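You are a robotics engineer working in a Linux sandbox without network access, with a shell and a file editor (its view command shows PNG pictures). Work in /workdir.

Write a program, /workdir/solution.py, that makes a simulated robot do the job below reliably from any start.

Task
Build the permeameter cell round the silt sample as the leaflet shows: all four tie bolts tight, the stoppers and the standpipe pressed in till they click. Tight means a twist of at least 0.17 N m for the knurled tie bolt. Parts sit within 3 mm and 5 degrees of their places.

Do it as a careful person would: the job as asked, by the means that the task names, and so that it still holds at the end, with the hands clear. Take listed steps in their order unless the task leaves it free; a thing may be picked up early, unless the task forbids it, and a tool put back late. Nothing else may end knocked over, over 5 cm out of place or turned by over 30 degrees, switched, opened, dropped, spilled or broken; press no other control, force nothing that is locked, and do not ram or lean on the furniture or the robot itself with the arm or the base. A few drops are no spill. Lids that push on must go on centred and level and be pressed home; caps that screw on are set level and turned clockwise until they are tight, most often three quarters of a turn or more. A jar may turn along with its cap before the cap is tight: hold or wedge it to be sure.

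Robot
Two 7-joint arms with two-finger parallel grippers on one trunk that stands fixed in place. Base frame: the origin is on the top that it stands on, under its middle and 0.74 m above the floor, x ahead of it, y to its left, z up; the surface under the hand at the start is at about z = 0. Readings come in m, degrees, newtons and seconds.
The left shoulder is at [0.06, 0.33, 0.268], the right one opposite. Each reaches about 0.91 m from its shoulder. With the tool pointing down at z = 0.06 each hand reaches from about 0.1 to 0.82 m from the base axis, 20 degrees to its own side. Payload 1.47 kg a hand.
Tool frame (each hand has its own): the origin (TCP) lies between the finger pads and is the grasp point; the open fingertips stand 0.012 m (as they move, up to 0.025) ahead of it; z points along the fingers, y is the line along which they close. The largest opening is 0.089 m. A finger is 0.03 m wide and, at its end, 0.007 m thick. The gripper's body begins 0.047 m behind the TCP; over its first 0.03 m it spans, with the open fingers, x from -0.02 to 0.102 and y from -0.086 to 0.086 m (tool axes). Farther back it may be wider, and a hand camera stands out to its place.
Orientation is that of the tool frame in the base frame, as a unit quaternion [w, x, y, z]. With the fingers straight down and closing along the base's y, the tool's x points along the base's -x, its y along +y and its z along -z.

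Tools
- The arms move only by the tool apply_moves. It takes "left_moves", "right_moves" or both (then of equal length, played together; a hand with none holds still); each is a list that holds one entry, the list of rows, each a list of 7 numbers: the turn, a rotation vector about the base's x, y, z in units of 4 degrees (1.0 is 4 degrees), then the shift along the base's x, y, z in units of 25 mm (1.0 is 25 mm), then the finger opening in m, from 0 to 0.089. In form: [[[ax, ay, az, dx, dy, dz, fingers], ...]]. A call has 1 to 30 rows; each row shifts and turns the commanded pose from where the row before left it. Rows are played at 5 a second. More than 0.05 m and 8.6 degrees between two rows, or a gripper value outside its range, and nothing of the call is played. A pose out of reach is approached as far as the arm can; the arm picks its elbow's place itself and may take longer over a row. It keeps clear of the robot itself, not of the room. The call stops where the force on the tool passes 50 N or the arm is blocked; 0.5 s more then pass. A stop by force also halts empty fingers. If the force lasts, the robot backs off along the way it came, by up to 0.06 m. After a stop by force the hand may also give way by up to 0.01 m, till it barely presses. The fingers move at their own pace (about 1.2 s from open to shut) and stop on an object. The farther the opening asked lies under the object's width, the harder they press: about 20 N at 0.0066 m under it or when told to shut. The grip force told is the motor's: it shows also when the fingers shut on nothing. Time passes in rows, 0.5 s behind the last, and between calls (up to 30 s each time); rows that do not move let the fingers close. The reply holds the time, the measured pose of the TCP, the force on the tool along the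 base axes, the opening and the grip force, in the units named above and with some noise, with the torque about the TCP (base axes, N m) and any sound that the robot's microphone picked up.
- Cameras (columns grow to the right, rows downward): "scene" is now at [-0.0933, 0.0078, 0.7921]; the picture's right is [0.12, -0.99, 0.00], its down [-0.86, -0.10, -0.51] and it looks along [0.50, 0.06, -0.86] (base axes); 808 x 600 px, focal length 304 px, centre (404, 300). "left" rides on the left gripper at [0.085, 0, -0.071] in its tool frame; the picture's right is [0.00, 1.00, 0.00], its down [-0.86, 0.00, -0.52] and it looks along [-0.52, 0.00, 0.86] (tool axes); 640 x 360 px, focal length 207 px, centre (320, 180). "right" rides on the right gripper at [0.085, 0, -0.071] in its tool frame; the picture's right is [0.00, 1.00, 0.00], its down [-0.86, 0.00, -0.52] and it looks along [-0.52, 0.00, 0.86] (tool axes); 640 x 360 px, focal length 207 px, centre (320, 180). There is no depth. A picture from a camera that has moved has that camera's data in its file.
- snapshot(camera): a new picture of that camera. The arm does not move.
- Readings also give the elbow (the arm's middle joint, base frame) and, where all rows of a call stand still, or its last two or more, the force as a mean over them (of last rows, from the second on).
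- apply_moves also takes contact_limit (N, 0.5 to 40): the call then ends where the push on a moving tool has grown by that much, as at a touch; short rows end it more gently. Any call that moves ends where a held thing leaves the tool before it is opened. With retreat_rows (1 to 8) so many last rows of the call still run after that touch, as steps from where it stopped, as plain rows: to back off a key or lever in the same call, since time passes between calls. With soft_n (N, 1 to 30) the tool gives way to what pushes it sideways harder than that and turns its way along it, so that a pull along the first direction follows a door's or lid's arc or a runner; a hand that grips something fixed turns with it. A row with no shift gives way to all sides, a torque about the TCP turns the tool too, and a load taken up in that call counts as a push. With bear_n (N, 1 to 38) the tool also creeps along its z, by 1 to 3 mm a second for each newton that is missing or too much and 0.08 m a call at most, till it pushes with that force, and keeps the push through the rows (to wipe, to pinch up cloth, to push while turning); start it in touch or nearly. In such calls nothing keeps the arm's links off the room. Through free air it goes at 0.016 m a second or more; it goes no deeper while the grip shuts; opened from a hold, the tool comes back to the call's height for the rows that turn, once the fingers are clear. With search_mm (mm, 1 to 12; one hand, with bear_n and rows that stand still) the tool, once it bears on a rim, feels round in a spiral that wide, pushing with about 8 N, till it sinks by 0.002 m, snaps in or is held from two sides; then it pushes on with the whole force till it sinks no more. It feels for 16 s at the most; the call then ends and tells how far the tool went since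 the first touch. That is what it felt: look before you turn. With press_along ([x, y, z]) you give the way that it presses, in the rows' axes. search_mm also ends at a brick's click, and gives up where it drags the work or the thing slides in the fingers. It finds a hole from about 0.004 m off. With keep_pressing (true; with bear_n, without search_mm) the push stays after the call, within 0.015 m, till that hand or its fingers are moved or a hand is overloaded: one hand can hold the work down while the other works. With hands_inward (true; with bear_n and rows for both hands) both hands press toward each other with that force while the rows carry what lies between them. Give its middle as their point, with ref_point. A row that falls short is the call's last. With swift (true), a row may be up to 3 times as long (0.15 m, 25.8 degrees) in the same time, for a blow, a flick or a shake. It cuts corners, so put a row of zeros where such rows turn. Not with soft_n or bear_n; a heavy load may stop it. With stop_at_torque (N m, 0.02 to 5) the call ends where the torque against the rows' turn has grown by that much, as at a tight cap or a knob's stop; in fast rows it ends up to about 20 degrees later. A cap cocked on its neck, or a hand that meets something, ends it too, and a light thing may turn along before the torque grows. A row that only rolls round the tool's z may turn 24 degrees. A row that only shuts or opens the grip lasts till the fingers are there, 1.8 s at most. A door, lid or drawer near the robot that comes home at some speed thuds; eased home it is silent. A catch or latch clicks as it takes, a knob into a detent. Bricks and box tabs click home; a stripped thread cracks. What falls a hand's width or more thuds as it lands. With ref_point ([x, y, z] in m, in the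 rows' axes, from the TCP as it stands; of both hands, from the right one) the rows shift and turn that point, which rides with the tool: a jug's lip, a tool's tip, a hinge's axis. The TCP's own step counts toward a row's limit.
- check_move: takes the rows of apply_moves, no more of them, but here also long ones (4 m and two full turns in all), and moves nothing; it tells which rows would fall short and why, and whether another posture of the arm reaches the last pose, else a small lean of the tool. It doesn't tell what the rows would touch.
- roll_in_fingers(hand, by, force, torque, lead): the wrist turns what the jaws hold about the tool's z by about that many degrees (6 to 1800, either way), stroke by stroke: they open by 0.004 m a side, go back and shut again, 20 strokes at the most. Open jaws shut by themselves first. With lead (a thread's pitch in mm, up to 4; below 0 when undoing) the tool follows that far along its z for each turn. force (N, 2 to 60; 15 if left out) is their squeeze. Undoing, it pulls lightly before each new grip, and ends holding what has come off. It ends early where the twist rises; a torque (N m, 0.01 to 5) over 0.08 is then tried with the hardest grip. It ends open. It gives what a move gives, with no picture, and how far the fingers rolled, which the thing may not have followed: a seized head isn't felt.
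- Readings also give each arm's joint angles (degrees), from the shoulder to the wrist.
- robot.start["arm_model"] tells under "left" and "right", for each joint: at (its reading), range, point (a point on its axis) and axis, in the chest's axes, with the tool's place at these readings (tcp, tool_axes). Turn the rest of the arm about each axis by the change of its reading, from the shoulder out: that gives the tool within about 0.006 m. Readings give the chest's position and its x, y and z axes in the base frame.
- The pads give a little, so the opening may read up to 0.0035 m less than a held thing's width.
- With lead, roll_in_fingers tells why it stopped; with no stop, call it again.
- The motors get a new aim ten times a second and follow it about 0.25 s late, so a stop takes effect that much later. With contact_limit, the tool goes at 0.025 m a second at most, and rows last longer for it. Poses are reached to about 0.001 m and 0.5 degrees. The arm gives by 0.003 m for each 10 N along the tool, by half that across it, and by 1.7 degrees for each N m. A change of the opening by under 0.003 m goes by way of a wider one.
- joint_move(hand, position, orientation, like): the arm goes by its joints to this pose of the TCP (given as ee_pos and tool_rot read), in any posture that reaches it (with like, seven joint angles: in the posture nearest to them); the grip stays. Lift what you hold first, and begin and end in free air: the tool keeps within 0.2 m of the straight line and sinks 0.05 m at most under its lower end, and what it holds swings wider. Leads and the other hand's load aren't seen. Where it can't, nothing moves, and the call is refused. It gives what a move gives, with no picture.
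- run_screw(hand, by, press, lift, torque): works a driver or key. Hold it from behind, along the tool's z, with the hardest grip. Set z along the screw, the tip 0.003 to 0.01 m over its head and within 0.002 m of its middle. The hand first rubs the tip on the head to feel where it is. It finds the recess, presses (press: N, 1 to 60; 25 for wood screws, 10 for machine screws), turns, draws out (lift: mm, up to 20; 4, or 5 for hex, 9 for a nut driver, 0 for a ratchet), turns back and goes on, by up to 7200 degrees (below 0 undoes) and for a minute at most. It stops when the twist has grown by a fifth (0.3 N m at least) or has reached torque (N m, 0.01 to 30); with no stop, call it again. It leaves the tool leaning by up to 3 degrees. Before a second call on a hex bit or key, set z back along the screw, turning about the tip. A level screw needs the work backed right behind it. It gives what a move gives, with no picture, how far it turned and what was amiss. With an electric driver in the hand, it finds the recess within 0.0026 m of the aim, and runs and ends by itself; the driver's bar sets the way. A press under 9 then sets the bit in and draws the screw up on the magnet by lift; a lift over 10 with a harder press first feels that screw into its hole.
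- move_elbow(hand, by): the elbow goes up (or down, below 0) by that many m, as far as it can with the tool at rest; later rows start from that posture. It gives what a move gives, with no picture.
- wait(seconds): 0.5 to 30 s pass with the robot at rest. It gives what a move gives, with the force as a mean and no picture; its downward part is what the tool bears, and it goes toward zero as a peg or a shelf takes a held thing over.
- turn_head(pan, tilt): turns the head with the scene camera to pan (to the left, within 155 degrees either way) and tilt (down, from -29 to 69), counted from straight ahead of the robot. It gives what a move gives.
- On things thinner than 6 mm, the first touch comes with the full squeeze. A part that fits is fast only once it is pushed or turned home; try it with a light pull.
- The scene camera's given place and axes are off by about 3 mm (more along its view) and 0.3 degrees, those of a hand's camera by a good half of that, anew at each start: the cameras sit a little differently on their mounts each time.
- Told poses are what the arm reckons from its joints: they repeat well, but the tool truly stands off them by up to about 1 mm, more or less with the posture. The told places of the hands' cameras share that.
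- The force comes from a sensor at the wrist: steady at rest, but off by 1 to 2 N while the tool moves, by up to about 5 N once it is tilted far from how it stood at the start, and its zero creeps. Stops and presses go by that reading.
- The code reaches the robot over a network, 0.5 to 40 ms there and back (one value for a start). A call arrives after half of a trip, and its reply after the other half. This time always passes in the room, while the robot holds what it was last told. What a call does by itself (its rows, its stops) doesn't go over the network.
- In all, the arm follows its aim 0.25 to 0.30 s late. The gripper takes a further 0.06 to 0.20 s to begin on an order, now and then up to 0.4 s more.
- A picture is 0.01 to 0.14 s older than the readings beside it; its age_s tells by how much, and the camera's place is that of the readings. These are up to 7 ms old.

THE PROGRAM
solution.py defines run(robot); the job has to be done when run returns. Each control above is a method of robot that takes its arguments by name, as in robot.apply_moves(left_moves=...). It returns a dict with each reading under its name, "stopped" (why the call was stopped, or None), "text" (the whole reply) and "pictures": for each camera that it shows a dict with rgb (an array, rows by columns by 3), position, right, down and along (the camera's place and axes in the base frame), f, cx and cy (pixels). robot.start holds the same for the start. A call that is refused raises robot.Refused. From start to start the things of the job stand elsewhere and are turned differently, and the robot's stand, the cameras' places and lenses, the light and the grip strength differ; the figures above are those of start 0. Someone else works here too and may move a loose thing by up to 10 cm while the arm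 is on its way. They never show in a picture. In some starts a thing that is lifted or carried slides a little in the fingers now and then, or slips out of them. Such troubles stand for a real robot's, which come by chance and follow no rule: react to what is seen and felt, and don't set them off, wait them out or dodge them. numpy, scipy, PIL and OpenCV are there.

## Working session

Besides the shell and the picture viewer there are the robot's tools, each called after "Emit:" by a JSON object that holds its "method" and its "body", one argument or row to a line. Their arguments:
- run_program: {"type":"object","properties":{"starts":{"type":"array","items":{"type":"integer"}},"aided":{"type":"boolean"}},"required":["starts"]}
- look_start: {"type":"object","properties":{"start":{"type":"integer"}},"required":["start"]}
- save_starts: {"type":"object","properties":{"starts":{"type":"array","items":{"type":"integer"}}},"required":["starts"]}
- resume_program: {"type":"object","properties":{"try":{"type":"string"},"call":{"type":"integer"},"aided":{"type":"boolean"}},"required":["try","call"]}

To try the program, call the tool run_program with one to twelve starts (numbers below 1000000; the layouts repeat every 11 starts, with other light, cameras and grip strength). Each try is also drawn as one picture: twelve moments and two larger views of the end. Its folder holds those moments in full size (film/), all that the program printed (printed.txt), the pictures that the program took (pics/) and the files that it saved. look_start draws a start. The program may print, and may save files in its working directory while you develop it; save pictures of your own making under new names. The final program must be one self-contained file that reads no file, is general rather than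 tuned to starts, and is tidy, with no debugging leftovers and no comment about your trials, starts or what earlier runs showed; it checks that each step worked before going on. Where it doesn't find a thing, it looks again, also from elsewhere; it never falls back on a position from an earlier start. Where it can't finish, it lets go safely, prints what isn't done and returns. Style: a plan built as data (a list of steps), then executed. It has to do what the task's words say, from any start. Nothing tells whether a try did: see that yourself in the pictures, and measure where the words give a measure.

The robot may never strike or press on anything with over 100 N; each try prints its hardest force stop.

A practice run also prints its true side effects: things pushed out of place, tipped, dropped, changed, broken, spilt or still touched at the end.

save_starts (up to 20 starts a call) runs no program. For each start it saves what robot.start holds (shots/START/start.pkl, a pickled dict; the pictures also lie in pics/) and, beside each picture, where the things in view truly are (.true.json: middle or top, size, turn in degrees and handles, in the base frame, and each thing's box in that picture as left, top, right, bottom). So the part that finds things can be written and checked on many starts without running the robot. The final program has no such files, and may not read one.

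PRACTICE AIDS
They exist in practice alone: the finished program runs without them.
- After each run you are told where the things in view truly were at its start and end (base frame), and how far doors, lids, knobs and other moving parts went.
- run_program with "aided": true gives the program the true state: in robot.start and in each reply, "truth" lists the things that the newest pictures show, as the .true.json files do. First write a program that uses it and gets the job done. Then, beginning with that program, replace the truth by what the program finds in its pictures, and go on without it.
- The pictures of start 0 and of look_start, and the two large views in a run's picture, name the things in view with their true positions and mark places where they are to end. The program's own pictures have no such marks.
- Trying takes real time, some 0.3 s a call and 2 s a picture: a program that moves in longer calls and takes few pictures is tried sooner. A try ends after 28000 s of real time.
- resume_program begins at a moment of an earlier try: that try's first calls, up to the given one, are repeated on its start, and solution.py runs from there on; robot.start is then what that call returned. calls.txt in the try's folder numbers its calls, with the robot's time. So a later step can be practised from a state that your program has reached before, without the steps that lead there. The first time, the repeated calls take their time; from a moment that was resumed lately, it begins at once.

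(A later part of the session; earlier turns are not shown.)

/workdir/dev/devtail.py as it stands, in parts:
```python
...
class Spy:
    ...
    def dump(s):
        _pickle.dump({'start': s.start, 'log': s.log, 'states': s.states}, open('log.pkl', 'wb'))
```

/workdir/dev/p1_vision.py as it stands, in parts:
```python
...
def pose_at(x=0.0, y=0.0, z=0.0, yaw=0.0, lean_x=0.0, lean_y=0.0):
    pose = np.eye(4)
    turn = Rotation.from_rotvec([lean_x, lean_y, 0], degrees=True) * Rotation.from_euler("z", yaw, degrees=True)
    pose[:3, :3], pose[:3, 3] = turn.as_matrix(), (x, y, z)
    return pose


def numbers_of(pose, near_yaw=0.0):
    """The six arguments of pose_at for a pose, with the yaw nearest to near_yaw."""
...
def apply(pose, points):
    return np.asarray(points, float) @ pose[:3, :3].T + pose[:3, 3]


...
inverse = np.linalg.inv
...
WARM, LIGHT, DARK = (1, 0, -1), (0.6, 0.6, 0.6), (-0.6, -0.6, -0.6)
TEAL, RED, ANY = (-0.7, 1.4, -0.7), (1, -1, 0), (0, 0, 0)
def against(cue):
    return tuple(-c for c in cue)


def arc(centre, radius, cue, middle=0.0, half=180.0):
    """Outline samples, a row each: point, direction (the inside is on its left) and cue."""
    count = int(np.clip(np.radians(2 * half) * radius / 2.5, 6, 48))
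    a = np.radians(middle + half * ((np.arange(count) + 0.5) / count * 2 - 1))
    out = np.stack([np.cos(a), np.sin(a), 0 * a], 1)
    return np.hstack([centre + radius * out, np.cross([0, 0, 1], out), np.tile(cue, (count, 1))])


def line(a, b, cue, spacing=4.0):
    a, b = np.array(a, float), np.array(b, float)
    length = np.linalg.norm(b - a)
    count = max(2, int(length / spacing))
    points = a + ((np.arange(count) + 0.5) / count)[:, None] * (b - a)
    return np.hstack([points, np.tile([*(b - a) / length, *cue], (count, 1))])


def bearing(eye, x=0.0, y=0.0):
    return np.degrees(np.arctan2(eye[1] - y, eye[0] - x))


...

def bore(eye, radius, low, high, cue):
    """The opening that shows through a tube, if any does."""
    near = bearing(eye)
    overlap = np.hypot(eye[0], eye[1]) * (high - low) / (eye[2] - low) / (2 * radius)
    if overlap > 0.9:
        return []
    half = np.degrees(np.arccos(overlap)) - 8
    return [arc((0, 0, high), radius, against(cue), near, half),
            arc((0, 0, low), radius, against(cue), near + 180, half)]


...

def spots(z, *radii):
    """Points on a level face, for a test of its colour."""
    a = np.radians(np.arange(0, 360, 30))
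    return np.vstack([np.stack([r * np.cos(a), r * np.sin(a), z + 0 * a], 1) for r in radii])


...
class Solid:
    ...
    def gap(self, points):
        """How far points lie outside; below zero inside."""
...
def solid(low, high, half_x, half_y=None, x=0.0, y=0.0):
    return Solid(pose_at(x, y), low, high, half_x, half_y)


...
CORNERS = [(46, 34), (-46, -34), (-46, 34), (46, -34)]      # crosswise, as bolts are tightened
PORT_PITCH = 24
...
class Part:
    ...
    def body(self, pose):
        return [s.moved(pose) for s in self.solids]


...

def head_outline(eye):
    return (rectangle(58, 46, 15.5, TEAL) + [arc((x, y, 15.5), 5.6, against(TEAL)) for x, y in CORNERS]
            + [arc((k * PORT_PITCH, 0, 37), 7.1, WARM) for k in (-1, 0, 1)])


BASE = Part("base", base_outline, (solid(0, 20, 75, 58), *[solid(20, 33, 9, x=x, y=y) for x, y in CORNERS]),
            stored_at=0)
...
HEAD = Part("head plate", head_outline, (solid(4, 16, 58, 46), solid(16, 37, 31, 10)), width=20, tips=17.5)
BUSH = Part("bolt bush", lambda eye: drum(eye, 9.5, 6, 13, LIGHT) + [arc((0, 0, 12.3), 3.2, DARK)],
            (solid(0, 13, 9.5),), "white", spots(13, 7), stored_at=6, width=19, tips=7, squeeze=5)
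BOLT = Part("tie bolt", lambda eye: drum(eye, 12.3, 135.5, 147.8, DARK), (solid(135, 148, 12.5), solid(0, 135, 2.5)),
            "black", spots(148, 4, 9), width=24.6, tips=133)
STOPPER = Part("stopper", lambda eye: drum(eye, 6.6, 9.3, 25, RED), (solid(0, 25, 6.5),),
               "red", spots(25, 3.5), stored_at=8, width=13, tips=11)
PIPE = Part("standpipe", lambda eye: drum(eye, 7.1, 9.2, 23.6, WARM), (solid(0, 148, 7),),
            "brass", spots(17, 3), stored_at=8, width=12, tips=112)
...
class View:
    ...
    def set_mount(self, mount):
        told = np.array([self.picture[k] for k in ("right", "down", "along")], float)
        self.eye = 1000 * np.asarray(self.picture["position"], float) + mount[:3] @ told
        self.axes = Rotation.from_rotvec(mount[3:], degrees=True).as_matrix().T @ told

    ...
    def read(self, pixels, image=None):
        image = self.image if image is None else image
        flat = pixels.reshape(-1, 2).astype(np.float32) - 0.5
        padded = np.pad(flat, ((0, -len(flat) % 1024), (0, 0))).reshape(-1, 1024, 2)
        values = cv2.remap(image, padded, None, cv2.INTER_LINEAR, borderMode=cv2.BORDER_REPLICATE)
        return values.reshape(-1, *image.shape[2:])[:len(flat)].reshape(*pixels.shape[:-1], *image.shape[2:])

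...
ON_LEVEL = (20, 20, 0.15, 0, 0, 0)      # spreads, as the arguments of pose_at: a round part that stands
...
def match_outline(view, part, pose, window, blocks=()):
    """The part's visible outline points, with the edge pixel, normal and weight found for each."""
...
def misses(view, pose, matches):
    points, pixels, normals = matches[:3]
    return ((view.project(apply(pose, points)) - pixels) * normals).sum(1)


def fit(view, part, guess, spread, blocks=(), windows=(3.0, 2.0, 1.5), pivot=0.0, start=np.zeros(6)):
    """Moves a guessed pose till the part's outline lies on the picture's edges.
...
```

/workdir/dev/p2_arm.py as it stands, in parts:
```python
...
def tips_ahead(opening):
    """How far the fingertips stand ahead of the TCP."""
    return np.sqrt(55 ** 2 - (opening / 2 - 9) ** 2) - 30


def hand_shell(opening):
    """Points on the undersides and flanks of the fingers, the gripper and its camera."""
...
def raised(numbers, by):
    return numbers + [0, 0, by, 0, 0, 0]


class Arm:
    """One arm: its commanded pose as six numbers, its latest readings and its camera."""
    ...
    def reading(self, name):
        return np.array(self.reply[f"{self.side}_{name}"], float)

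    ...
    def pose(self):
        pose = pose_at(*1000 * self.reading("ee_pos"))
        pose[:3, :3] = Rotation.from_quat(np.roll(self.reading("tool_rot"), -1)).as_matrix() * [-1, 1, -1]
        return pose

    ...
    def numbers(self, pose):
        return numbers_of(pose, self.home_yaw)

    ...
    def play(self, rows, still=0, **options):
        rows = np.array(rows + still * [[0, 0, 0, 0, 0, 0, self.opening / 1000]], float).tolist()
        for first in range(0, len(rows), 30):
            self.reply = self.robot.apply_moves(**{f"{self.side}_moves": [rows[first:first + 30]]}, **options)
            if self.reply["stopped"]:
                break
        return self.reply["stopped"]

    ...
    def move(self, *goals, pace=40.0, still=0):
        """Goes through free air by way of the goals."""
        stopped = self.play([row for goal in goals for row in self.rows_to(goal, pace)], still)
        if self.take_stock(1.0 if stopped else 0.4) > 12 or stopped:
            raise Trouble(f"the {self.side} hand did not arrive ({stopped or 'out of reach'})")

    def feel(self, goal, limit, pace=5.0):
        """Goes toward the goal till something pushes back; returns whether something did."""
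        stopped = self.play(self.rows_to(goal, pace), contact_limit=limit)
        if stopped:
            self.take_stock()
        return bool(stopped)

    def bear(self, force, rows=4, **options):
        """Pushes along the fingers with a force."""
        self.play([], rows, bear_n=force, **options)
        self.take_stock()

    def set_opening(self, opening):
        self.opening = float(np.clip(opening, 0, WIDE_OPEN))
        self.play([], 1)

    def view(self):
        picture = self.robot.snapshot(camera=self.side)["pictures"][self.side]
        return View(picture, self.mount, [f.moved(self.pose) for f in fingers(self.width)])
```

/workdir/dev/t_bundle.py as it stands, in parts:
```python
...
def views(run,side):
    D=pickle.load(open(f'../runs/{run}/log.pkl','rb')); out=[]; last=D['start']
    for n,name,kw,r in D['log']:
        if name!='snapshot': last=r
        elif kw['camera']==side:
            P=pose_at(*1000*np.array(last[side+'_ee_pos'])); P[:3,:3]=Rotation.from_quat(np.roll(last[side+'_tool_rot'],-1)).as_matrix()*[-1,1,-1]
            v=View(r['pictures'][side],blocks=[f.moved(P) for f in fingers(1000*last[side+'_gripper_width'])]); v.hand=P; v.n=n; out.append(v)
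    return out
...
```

View /tmp/s2.png

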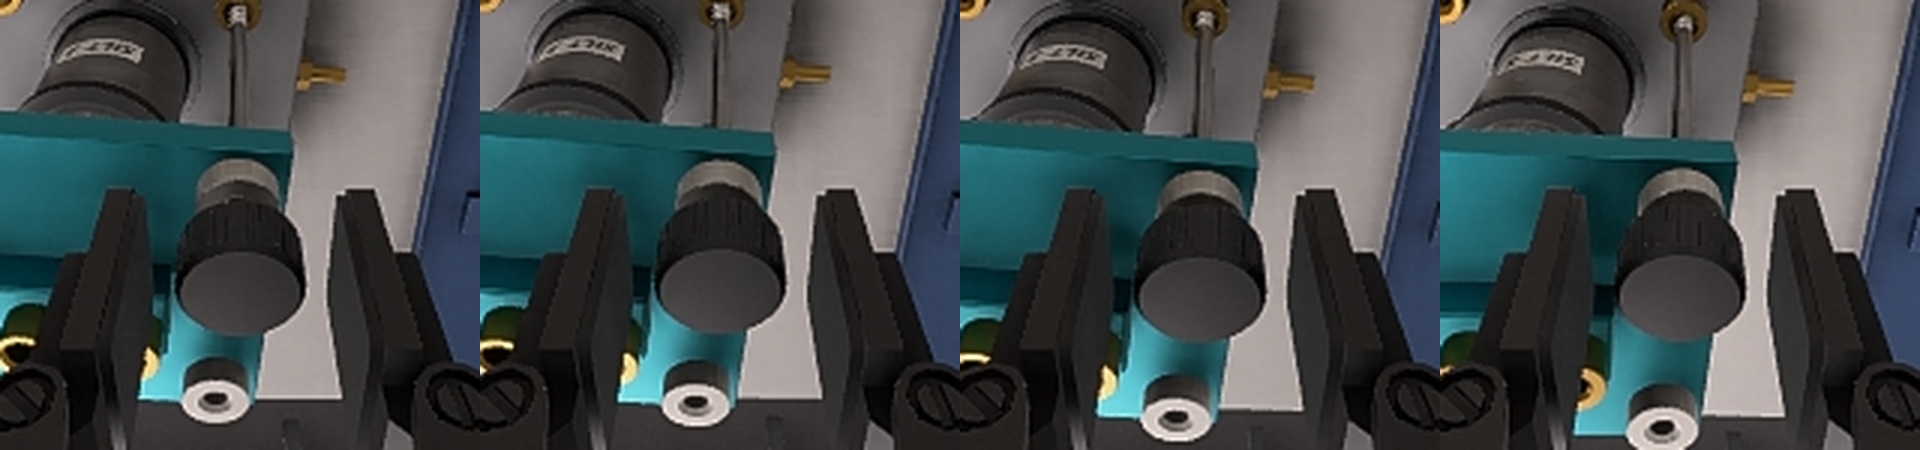

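```bash
cd /workdir/dev; cat > x6.py <<'EOF'

def run(robot):
    spy=Spy(robot)
    try: test(spy)
    finally: spy.dump()
def test(robot):
    import time
    t0=time.time()
    A=L=Arm(robot,'left'); L.home_yaw=180; L.aim=L.numbers(L.pose); L.aim[4:]=0; L.opening=17.6; L.mount=np.array([.13,-.75,-5.18,.31,0,0])
    head=pose_at(404.1,-75.3,131,84.9)
    def say(*a): print('[%d %.0f %.0f]'%(robot.n,L.reply['time_s'],time.time()-t0),*a)
    def extra(r): return [l for l in r['text'].split('\n') if not l.startswith(('left_','right_','chest','head','time','left joints'))]
    def j7(): return L.reading('joint angles')[-1]
    def sync():
        L.aim=numbers_of(L.pose,195+j7())
    def roll(by,dz=0):
        n=int(np.ceil(abs(by)/23.5)); L.aim[3]+=by; L.aim[2]+=dz
        return [[0,0,by/n/4,0,0,dz/n/25,L.opening/1000]]*n
    def grip(w):
        L.opening=w; return [[0,0,0,0,0,0,w/1000]]
    def rundown(total):
        mid=L.aim[3]-j7(); first=True
        while total>1:
            rows=[]
            if not first: rows=roll(mid+150-L.aim[3])+grip(19)
            by=min(total,L.aim[3]-(mid-150)); total-=by
            try:
                keep=L.aim.copy(); L.play(rows+roll(-by,-by/360*follow[0])+grip(32),stop_at_torque=0.12) if stopt[0] else L.play(rows+roll(-by,-by/360*follow[0])+grip(32))
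            except robot.Refused as e:
                say('refused',e); raise
            first=False
            say('stroke',round(by),np.round(numbers_of(L.pose,L.aim[3])-L.aim,1),L.reading('force'),L.width,extra(L.reply))
        L.play(roll(180-L.aim[3]))
    follow=[1.0]; stopt=[0]
    def one(part,p,tgt,seat,yaw,pyaw,up,high,over):
        grasp=part.tips+tips_ahead(part.width)
        top=A.aim.copy(); top[2]=max(high,top[2]); A.move(top)
        A.opening=part.width+12
        g=np.array([p[0],p[1],part.stored_at+grasp,yaw,0,0]); t2=g.copy(); t2[2]=high
        A.move(t2,raised(g,55),still=2)
        v=A.view(); f=fit(v,part,pose_at(p[0],p[1],part.stored_at,90),ON_LEVEL,windows=(5,3,2,1.5)); say(part.name,'seen',numbers_of(f.pose)[:3],round(f.match,2),round(f.seen,2))
        g[:2]=f.pose[:2,3]
        A.move(raised(g,25)); t=A.feel(g,4)
        A.set_opening(part.width-part.squeeze)
        held=inverse(A.pose)@f.pose; held[1,3]=0; say(' touch',t,'width',A.width,'held',numbers_of(held)[:3])
        t2[:2]=g[:2]
        A.move(raised(g,25),pace=10)
        tg=np.array([tgt[0],tgt[1],seat+grasp,pyaw,0,0]); tg[:2]-=(pose_at(yaw=pyaw)@held)[:2,3]; t3=tg.copy(); t3[2]=high
        A.move(t2,t3,raised(tg,up),still=2)
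        v=A.view()
        t=A.feel(raised(tg,-over),3); say(' touch',t,'origin z',round((A.pose@held)[2,3],1),A.reading('force'),extra(A.reply))
        return held
    rundown(1400); L.view()
    for k in (1,2,3):
        one(BOLT,(361,111+54*k),apply(head,(*CORNERS[k],0)),28,180,180,133,350,3)
        stopt[0]=k==3
        rundown(1400); L.view()
    for rnd in range(3):
        for k in range(4):
            L.opening=36; top=raised(L.aim,25); g=np.array([*apply(head,(*CORNERS[k],0))[:2],27+BOLT.tips+tips_ahead(25),180,0,0])
            L.move(top,raised(g,25),g)
            L.reply=robot.roll_in_fingers(hand='left',by=180 if rnd==0 else 360,lead=1.0,torque=0.22); sync()
            say('tighten',k,np.round(L.aim,1),L.width,extra(L.reply))
    L.view()
    def press(held,part):
        for f in (6,12,20,30):
            L.bear(f,rows=4); say(' bear',f,round((A.pose@held)[2,3],1),L.reading('force'),extra(L.reply))
            if 'click' in L.reply['text']: break
        L.view(); L.set_opening(part.width+8); L.move(raised(L.aim,50),pace=15,still=2); L.view()
    for k,x in enumerate((-24,24)):
        press(one(STOPPER,(435,132+60*k),apply(head,(x,0,0)),159,240,265,14,260,3),STOPPER)
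    press(one(PIPE,(435,252),apply(head,(0,0,0)),159,180,180,35,370,3),PIPE)
EOF
sed -i 's/"black", spots(148, 4, 9), width=24.6, tips=133)/"black", spots(148, 4, 9), width=24.9, tips=133)/' p1_vision.py
cat p1_vision.py p2_arm.py devtail.py x6.py > ../solution.py; python - <<'EOF'
exec(open('p1_vision.py').read()+open('p2_arm.py').read())
# clearance of the stopper grasps against the rack
S=[solid(0,131,11,99,361,192)]+[solid(0,152,12.5,x=361,y=111+54*k) for k in range(0)]+[solid(0,156,7,x=435,y=252)]
for y in (132,192):
    print([(yaw,round(min(s.gap(apply(pose_at(435,y,19+tips_ahead(13),yaw),hand_shell(25))).min() for s in S),1)) for yaw in range(90,280,15)])
EOF
```

```text
[(90, np.float64(1.2)), (105, np.float64(-1.8)), (120, np.float64(-0.5)), (135, np.float64(5.2)), (150, np.float64(15.5)), (165, np.float64(22.9)), (180, np.float64(33.6)), (195, np.float64(22.7)), (210, np.float64(14.8)), (225, np.float64(5.2)), (240, np.float64(-0.5)), (255, np.float64(-1.8)), (270, np.float64(1.2))]
[(90, np.float64(1.2)), (105, np.float64(-1.8)), (120, np.float64(-0.5)), (135, np.float64(3.6)), (150, np.float64(-5.0)), (165, np.float64(-2.6)), (180, np.float64(-5.2)), (195, np.float64(-2.6)), (210, np.float64(-5.0)), (225, np.float64(3.6)), (240, np.float64(-0.5)), (255, np.float64(-3.8)), (270, np.float64(-1.0))]
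```

```bash
cd /workdir/dev; sed -i 's/apply(head,(x,0,0)),159,240,265,14,260,3)/apply(head,(x,0,0)),159,(180,226)[k],265,14,260,3)/; s/A.opening=part.width+12/A.opening=part.width+(8 if part is STOPPER else 12)/' x6.py; cat p1_vision.py p2_arm.py devtail.py x6.py > ../solution.py
```

```text
(no output)
```

Emit:
{"method": "resume_program", "body": {
  "try": "014_start4",
  "call": 176
}}

```text
start 4: the program crashed; ended at 797 s after 101 calls; force stops 0; side effects: none; picture: runs/016_start4/film.png
truly, at the start (base frame, m): permeameter base middle [0.405, -0.064, 0.017], turned 85.0 degrees; porous stone middle [0.588, -0.244, 0.011], turned 91.0 degrees; rubber gasket middle [0.51, -0.246, 0.015], turned 91.0 degrees; sample ring middle [0.428, -0.248, 0.032], turned 91.0 degrees; porous stone middle [0.591, -0.348, 0.011], turned 91.0 degrees; rubber gasket middle [0.513, -0.35, 0.015], turned 91.0 degrees; cell spring middle [0.431, -0.352, 0.021], turned 91.0 degrees; cell collar middle [0.352, -0.302, 0.026], turned 91.0 degrees; cell head plate middle [0.585, 0.193, 0.023], turned 90.0 degrees; bolt bush middle [0.495, 0.112, 0.013], turned 90.0 degrees; bolt bush middle [0.495, 0.166, 0.013], turned 90.0 degrees; bolt bush middle [0.494, 0.22, 0.013], turned 90.0 degrees; bolt bush middle [0.494, 0.274, 0.013], turned 90.0 degrees; knurled tie bolt middle [0.361, 0.111, 0.078], turned 90.0 degrees; knurled tie bolt middle [0.361, 0.165, 0.078], turned 90.0 degrees; knurled tie bolt middle [0.36, 0.219, 0.078], turned 90.0 degrees
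truly, at the end (base frame, m): permeameter base middle [0.405, -0.064, 0.017], turned 85.0 degrees; porous stone middle [0.404, -0.075, 0.088], turned 91.0 degrees; rubber gasket middle [0.404, -0.075, 0.088], turned 1.0 degrees; sample ring middle [0.403, -0.075, 0.058], turned 91.0 degrees; rubber gasket middle [0.404, -0.075, 0.027], turned 2.0 degrees; cell collar middle [0.404, -0.075, 0.113], turned 91.0 degrees; cell head plate middle [0.403, -0.076, 0.148], turned 85.0 degrees; bolt bush middle [0.433, -0.124, 0.147], turned 103.0 degrees; bolt bush middle [0.366, -0.118, 0.146], turned 100.0 degrees; bolt bush middle [0.442, -0.033, 0.146], turned 90.0 degrees; knurled tie bolt middle [0.374, -0.026, 0.099], turned 14.0 degrees; knurled tie bolt middle [0.434, -0.124, 0.099], turned -158.0 degrees; knurled tie bolt middle [0.366, -0.118, 0.099], turned 112.0 degrees; knurled tie bolt middle [0.442, -0.032, 0.099], turned 104.0 degrees; bleed stopper middle [0.401, -0.1, 0.171], turned 175.0 degrees; bleed stopper middle [0.435, 0.192, 0.021], turned 90.0 degrees
  0.2   -0.5] 37.6 ['fingers rolled: 360.0', 'strokes: 3']
[73 630 722] tighten 2 [ 366.6 -117.8  183.6   -0.2   -0.1   -0.5] 37.6 ['fingers rolled: 360.0', 'strokes: 3']
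[75 655 791] tighten 3 [442.3 -32.  185.1   0.2  -0.    0.3] 37.6 ['fingers rolled: 360.0', 'strokes: 3']
[77 698 924] tighten 0 [374.2 -25.8 182.9  83.9   0.6   0.1] 37.6 ['fingers rolled: 314.0', 'strokes: 5', 'stopped: the twist at the wrist rose to the torque asked for']
[79 719 999] tighten 1 [ 434.1 -123.5  185.    88.5    0.1    0.1] 37.6 ['fingers rolled: 109.0', 'strokes: 3', 'stopped: the twist at the wrist rose to the torque asked for']
[81 740 1068] tighten 2 [ 365.9 -118.   184.6    3.1    0.1    0. ] 37.6 ['fingers rolled: 213.0', 'strokes: 3', 'stopped: the twist at the wrist rose to the torque asked for']
[83 772 1142] tighten 3 [442.2 -32.5 183.3 114.7  -0.2   0.1] 37.6 ['fingers rolled: 232.0', 'strokes: 4', 'stopped: the twist at the wrist rose to the torque asked for']
[87 777 1149] stopper seen [435.57 132.56   8.01] 1.0 1.0
[90 781 1153]  touch False width 14.1 held [ -0.44   0.   -36.19]
[94 788 1165]  touch True origin z 164.6 [-0.1  0.3 -0.5] ["stopped in row 4 (left hand): the force on the tool changed by as much as was asked; the commanded pose now lies on the row's line, as far along as the tool got"]
[95 789 1169]  bear 6 159.1 [-1.6  2.4  2.9] ['heard: snap']
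[96 791 1175]  bear 12 158.4 [-5.4  8.1 12.7] []
[97 792 1183]  bear 20 154.5 [-5.3  5.4 15.5] []
[98 794 1197]  bear 30 145.9 [-6.4  5.  22. ] []
Traceback (most recent call last):
  File "solution.py", line 622, in run
    try: test(spy)
         ~~~~^^^^^
  File "solution.py", line 689, in test
    press(one(STOPPER,(435,132+60*k),apply(head,(x,0,0)),159,(180,226)[k],265,14,260,3),STOPPER)
    ~~~~~^^^^^^^^^^^^^^^^^^^^^^^^^^^^^^^^^^^^^^^^^^^^^^^^^^^^^^^^^^^^^^^^^^^^^^^^^^^^^^^^^^^^^^^
  File "solution.py", line 687, in press
    L.view(); L.set_opening(part.width+8); L.move(raised(L.aim,50),pace=15,still=2); L.view()
                                           ~~~~~~^^^^^^^^^^^^^^^^^^^^^^^^^^^^^^^^^^
  File "solution.py", line 571, in move
    raise Trouble(f"the {self.side} hand did not arrive ({stopped or 'out of reach'})")
<run_path>.Trouble: the left hand did not arrive (out of reach)
```

```bash
cd /workdir/dev; cut -c1-210 ../runs/016_start4/printed.txt | head -52; tail -8 ../runs/016_start4/trace.txt | cut -c1-250
```

```text
[1 297 7] stroke 200 [ 0.3 -0.7 -0.8 -0.  -0.  -0.1] [-0.4  0.2 -0.1] 31.7 []
[2 305 22] stroke 300 [-0.2 -1.2 -0.7  0.1  0.2 -0.2] [-0.2  0.5  0.2] 31.7 []
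[3 312 39] stroke 300 [-0.1 -0.3 -1.1  0.1  0.1  0.1] [-0.2  0.4 -0.1] 31.7 []
[4 319 54] stroke 300 [-0.2 -0.6 -1.7 -0.   0.2 -0. ] [-0.4 -0.1  0.2] 31.7 []
[5 326 67] stroke 300 [-0.1  0.  -2.  -0.1  0.2  0.1] [-0.4  0.4 -0.2] 31.7 []
[10 333 77] tie bolt seen [361.57 165.58   3.99] 0.94 1.0
[13 338 83]  touch False width 24.9 held [   0.43    0.   -157.21]
[17 349 105]  touch True origin z 30.6 [ 0.2 -0.1 -1.7] ["stopped in row 28 (left hand): the force on the tool changed by as much as was asked; the commanded pose now lies on the row's line, as far along as the
[18 351 115] stroke 208 [-0.5 -0.7 -0.   0.2 -0.   0.1] [0.1 0.3 0.1] 31.7 []
[19 359 129] stroke 300 [ 0.1 -0.4  0.3 -0.1 -0.1  0.1] [-0.4  0.  -0.3] 31.7 []
[20 366 141] stroke 300 [-0.4 -0.6 -0.8  0.2 -0.   0.1] [-0.2  0.2 -0.3] 31.7 []
[21 373 152] stroke 300 [-0.8 -0.4 -1.2  0.1 -0.  -0. ] [-0.1 -0.1 -0.1] 31.7 []
[22 381 167] stroke 292 [-0.3 -0.2 -2.   0.1  0.1 -0.2] [-0.4 -0.1 -0.1] 31.7 []
[27 388 175] tie bolt seen [361.06 219.86   3.99] 0.94 1.0
[30 393 180]  touch False width 24.9 held [  -0.56    0.   -157.21]
[34 404 206]  touch True origin z 30.8 [-0.6  0.6  0.3] ["stopped in row 28 (left hand): the force on the tool changed by as much as was asked; the commanded pose now lies on the row's line, as far along as the
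[35 407 214] stroke 213 [-1.3 -1.3 -0.3  0.2 -0.4 -0.1] [-0.1  0.1 -0.5] 31.7 []
[36 415 232] stroke 300 [-0.3 -0.7 -1.1  0.2 -0.2  0.3] [-0.4  0.6 -0.1] 31.7 []
[37 422 248] stroke 300 [-0.7 -0.5 -1.   0.2 -0.3  0.1] [-0.3  0.1 -0.4] 31.7 []
[38 429 261] stroke 300 [-0.9 -1.1 -1.8  0.1 -0.3  0.3] [-0.7 -0.1 -0.2] 31.7 []
[39 437 276] stroke 287 [-1.  -1.1 -2.1  0.5 -0.3 -0. ] [-0.7  0.3  0. ] 31.7 []
[44 444 285] tie bolt seen [361.12 273.47   4.  ] 0.82 1.0
[47 449 289]  touch False width 24.9 held [  -0.32    0.   -157.7 ]
[51 460 306]  touch True origin z 30.6 [-0.4  0.2  0.6] ["stopped in row 28 (left hand): the force on the tool changed by as much as was asked; the commanded pose now lies on the row's line, as far along as the
[52 463 313] stroke 197 [ 0.1 -0.4 -0.1 -0.   0.6 -0.1] [-0.7  0.4 -0.2] 31.7 []
[53 470 326] stroke 300 [-0.2 -0.1 -0.8  0.2  0.3 -0.2] [-0.3  0.1 -0.3] 31.9 []
[54 477 340] stroke 300 [-0.2 -0.1 -0.6  0.1  0.4 -0.1] [-0.3  0.3  0. ] 31.7 []
[55 484 354] stroke 300 [-0.1 -0.3 -1.5  0.1  0.2 -0.3] [-0.3  0.1 -0.4] 32.300000000000004 []
[56 492 370] stroke 300 [ 0.  -0.2 -2.1  0.3  0.3 -0.4] [-0.4  0.1 -0.3] 31.7 []
[57 497 377] stroke 3 [-0.4 -0.5 -2.3 -0.   0.1 -0. ] [-0.4  0.3 -0.3] 31.7 []
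[61 508 411] tighten 0 [374.6 -26.2 182.2   0.   -0.1  -0. ] 37.199999999999996 ['fingers rolled: 180.0', 'strokes: 2']
[63 523 443] tighten 1 [ 433.2 -123.7  184.6    0.3    0.    -0. ] 37.6 ['fingers rolled: 180.0', 'strokes: 2']
[65 537 478] tighten 2 [ 366.2 -118.   184.3   -0.2    0.1   -0. ] 37.6 ['fingers rolled: 180.0', 'strokes: 2']
[67 552 512] tighten 3 [442.  -32.4 184.3   0.    0.   -0.1] 37.6 ['fingers rolled: 180.0', 'strokes: 2']
[69 578 572] tighten 0 [374.7 -26.3 184.1   0.3   0.1   0.1] 37.6 ['fingers rolled: 360.0', 'strokes: 3']
[71 603 645] tighten 1 [ 434.6 -123.7  182.7    0.1    0.2   -0.5] 37.6 ['fingers rolled: 360.0', 'strokes: 3']
[73 630 722] tighten 2 [ 366.6 -117.8  183.6   -0.2   -0.1   -0.5] 37.6 ['fingers rolled: 360.0', 'strokes: 3']
[75 655 791] tighten 3 [442.3 -32.  185.1   0.2  -0.    0.3] 37.6 ['fingers rolled: 360.0', 'strokes: 3']
[77 698 924] tighten 0 [374.2 -25.8 182.9  83.9   0.6   0.1] 37.6 ['fingers rolled: 314.0', 'strokes: 5', 'stopped: the twist at the wrist rose to the torque asked for']
[79 719 999] tighten 1 [ 434.1 -123.5  185.    88.5    0.1    0.1] 37.6 ['fingers rolled: 109.0', 'strokes: 3', 'stopped: the twist at the wrist rose to the torque asked for']
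[81 740 1068] tighten 2 [ 365.9 -118.   184.6    3.1    0.1    0. ] 37.6 ['fingers rolled: 213.0', 'strokes: 3', 'stopped: the twist at the wrist rose to the torque asked for']
[83 772 1142] tighten 3 [442.2 -32.5 183.3 114.7  -0.2   0.1] 37.6 ['fingers rolled: 232.0', 'strokes: 4', 'stopped: the twist at the wrist rose to the torque asked for']
[87 777 1149] stopper seen [435.57 132.56   8.01] 1.0 1.0
[90 781 1153]  touch False width 14.1 held [ -0.44   0.   -36.19]
[94 788 1165]  touch True origin z 164.6 [-0.1  0.3 -0.5] ["stopped in row 4 (left hand): the force on the tool changed by as much as was asked; the commanded pose now lies on the row's line, as far along as th
[95 789 1169]  bear 6 159.1 [-1.6  2.4  2.9] ['heard: snap']
[96 791 1175]  bear 12 158.4 [-5.4  8.1 12.7] []
[97 792 1183]  bear 20 154.5 [-5.3  5.4 15.5] []
[98 794 1197]  bear 30 145.9 [-6.4  5.  22. ] []
Traceback (most recent call last):
94 t788 l apply 4 {'contact_limit': 3} [401.6, -99.8, 200.8, 264.7, 0.2, 0.2] F [-0.1, 0.3, -0.5] Tz -0.01 w 14.1 g 18.0 stopped in row 4 (left hand): the force on the tool changed by as much as was asked; the commanded pose now lies on the row's lin
95 t789 l apply 4 {'bear_n': 6} [401.7, -99.2, 195.3, 265.2, 0.2, 0.1] F [-1.6, 2.4, 2.9] Tz -0.03 w 14.1 g 18.5 heard: snap
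96 t791 l apply 4 {'bear_n': 12} [401.6, -99.2, 194.6, 265.2, 0.4, 0.1] F [-5.4, 8.1, 12.7] Tz -0.02 w 14.1 g 17.6 
97 t792 l apply 4 {'bear_n': 20} [401.3, -100.9, 190.7, 265.1, -0.0, -0.3] F [-5.3, 5.4, 15.5] Tz 0.0 w 14.1 g 18.9 
98 t794 l apply 4 {'bear_n': 30} [401.1, -102.6, 182.1, 265.1, -0.3, -0.2] F [-6.4, 5.0, 22.0] Tz 0.0 w 14.1 g 20.1 
99 snap left pic 14
100 t795 l apply 1  [401.1, -102.6, 182.0, 265.1, -0.3, -0.2] F [-0.2, 0.4, -0.1] Tz -0.01 w 20.9 g 0.0 
101 t797 l apply 6  [401.4, -99.6, 218.4, 265.1, 0.2, 0.1] F [-0.3, 0.1, -0.3] Tz -0.01 w 20.9 g 0.0 
```

```bash
cd /workdir/dev; python - <<'EOF'
s=open('p1_vision.py').read()
a=s.index("def bore("); b=s.index("def spots(")
s=s[:a]+'''def bore(eye, radius, low, high, cue, x=0.0, y=0.0):
    """The opening that shows through a hole, if any does."""
    near = bearing(eye, x, y)
    overlap = np.hypot(eye[0] - x, eye[1] - y) * (high - low) / (eye[2] - low) / (2 * radius)
    if overlap > 0.9:
        return []
    half = np.degrees(np.arccos(overlap)) - 8
    return [arc((x, y, high), radius, against(cue), near, half),
            arc((x, y, low), radius, against(cue), near + 180, half)]


def slab(eye, half_x, half_y, low, high, cue):
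    """The outline of a plate: the lower edge of a side that faces the eye, else the upper one."""
    corners = np.array([(half_x, -half_y), (half_x, half_y), (-half_x, half_y), (-half_x, -half_y)])
    edges = []
    for a, b in zip(corners, np.roll(corners, -1, 0)):
        z = low if np.dot(eye[:2] - (a + b) / 2, a + b) > 0 else high
        edges.append(line((*a, z), (*b, z), cue))
    return edges


'''+s[b:]
a=s.index("def head_outline"); b=s.index("BASE = Part")
s=s[:a]+'''def head_outline(eye):
    holes = [edge for x, y in CORNERS for edge in bore(eye, 5.6, 4, 16, TEAL, x, y)]
    return slab(eye, 58, 46, 4, 16, TEAL) + holes + [arc((k * PORT_PITCH, 0, 36.6), 7.1, WARM) for k in (-1, 0, 1)]


'''+s[b:]
open('p1_vision.py','w').write(s)
EOF
cat > t_dims.py <<'EOF'
from t_bundle import *
import t_bundle as B
mL=np.array([.13,-.75,-5.18,.31,0,0])
W=views('014_start4','left'); X=views('016_start4','left')
head=pose_at(403.8,-75.5,131,85)
bushes=[s for c in CORNERS for s in BUSH.body(head@pose_at(*c,10))]
obs=[(W[0],pose_at(584.7,193.3,4,90),[],'t')]+[(W[i],head,bushes if i>2 else [],'h') for i in (2,4,5,7,8,10,11,13,14,16,17)]
def mk(hx,hy,lo,hi,pr,pz,use=(1,1,1)):
    return Part('h',lambda eye:(slab(eye,hx,hy,lo,hi,TEAL) if use[0] else [])+([e for x,y in CORNERS for e in bore(eye,5.6,lo,hi,TEAL,x,y)] if use[1] else [])+([arc((k*24,0,pz),pr,WARM) for k in (-1,0,1)] if use[2] else []),HEAD.solids)
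for v,*_ in obs: v.set_mount(mL)
P=mk(58,46,4,16,7.1,36.6)
M=[]
for v,p,bl,k in obs:
    f=fit(v,P,p,(5,5,5,5,0,0),bl,windows=(4,3,2,1.5)); f2=fit(v,P,p,(5,5,0,5,0,0),bl,windows=(4,3,2,1.5))
    print(k,v.n,numbers_of(v.hand)[2:4].round(),numbers_of(f.pose)[:4],round(f.match,2),'fixed z',numbers_of(f2.pose)[[0,1,3]],round(f2.match,2)); M.append(match_outline(v,P,f.pose,1.5,bl))
def res(x):
    out=[]
    for (v,p,bl,k),m in zip(obs,M):
        q=m[0].copy(); port=q[:,2]>30; ex=abs(abs(q[:,0])-58)<1e-6; ey=abs(abs(q[:,1])-46)<1e-6
        q[ex,0]*=x[0]/58; q[ey,1]*=x[1]/46; lo=q[:,2]==4; hi=q[:,2]==16; q[lo,2]=x[2]; q[hi,2]=x[3]; q[port,2]=x[5]
        c=np.round(q[port,0]/24)*24; q[port,0]=c+(q[port,0]-c)*x[4]/7.1; q[port,1]*=x[4]/7.1
        pose=pose_at(*x[6:8],131,x[8]) if k=='h' else pose_at(x[9],x[10],x[11],x[12])
        out.append(misses(v,pose,(q,*m[1:]))*m[3])
    return np.concatenate(out)
r=least_squares(res,[58,46,4,16,7.1,36.6,403.8,-75.5,85,584.7,193.3,4,90],loss='soft_l1',f_scale=.4); print(r.x,r.cost,len(r.fun))
EOF
python t_dims.py
```

```text
t 3 [101. -90.] [584.67 191.46   1.98  89.97] 0.85 fixed z [584.66 193.07  89.97] 0.7
h 13 [222. -95.] [403.93 -77.53 126.99  84.75] 0.89 fixed z [404.16 -74.35  85.01] 0.51
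h 21 [ 186. -180.] [402.95 -75.97 128.52  84.86] 0.86 fixed z [403.44 -75.44  84.64] 0.59
h 25 [ 227. -180.] [403.64 -75.78 128.07  84.77] 0.98 fixed z [404.24 -75.17  84.65] 0.72
h 33 [ 186. -180.] [402.09 -74.56 127.81  84.9 ] 0.92 fixed z [403.95 -76.91  84.64] 0.66
h 37 [ 226. -180.] [402.79 -74.3  127.64  84.86] 0.9 fixed z [404.52 -75.17  84.45] 0.63
h 45 [186. 180.] [403.81 -74.68 128.49  84.75] 0.91 fixed z [404.21 -75.27  85.03] 0.49
h 49 [222. 180.] [403.88 -75.09 128.31  85.26] 0.97 fixed z [404.3  -75.61  85.61] 0.62
h 57 [ 186. -180.] [401.54 -75.01 127.76  85.14] 0.98 fixed z [403.76 -72.15  85.12] 0.8
h 61 [ 226. -180.] [402.24 -75.46 128.    85.03] 0.93 fixed z [403.76 -75.26  85.04] 0.72
h 69 [ 318. -180.] [404.16 -75.42 127.48  85.05] 0.99 fixed z [404.57 -74.8   85.06] 0.88
h 71 [ 188. -180.] [403.06 -75.96 128.67  85.16] 0.86 fixed z [403.47 -75.52  85.04] 0.63
[ 57.38  45.49   4.27  14.4    7.11  35.66 404.31 -75.33  84.93 584.68 192.54   4.64  90.  ] 126.07976312120987 1446
```

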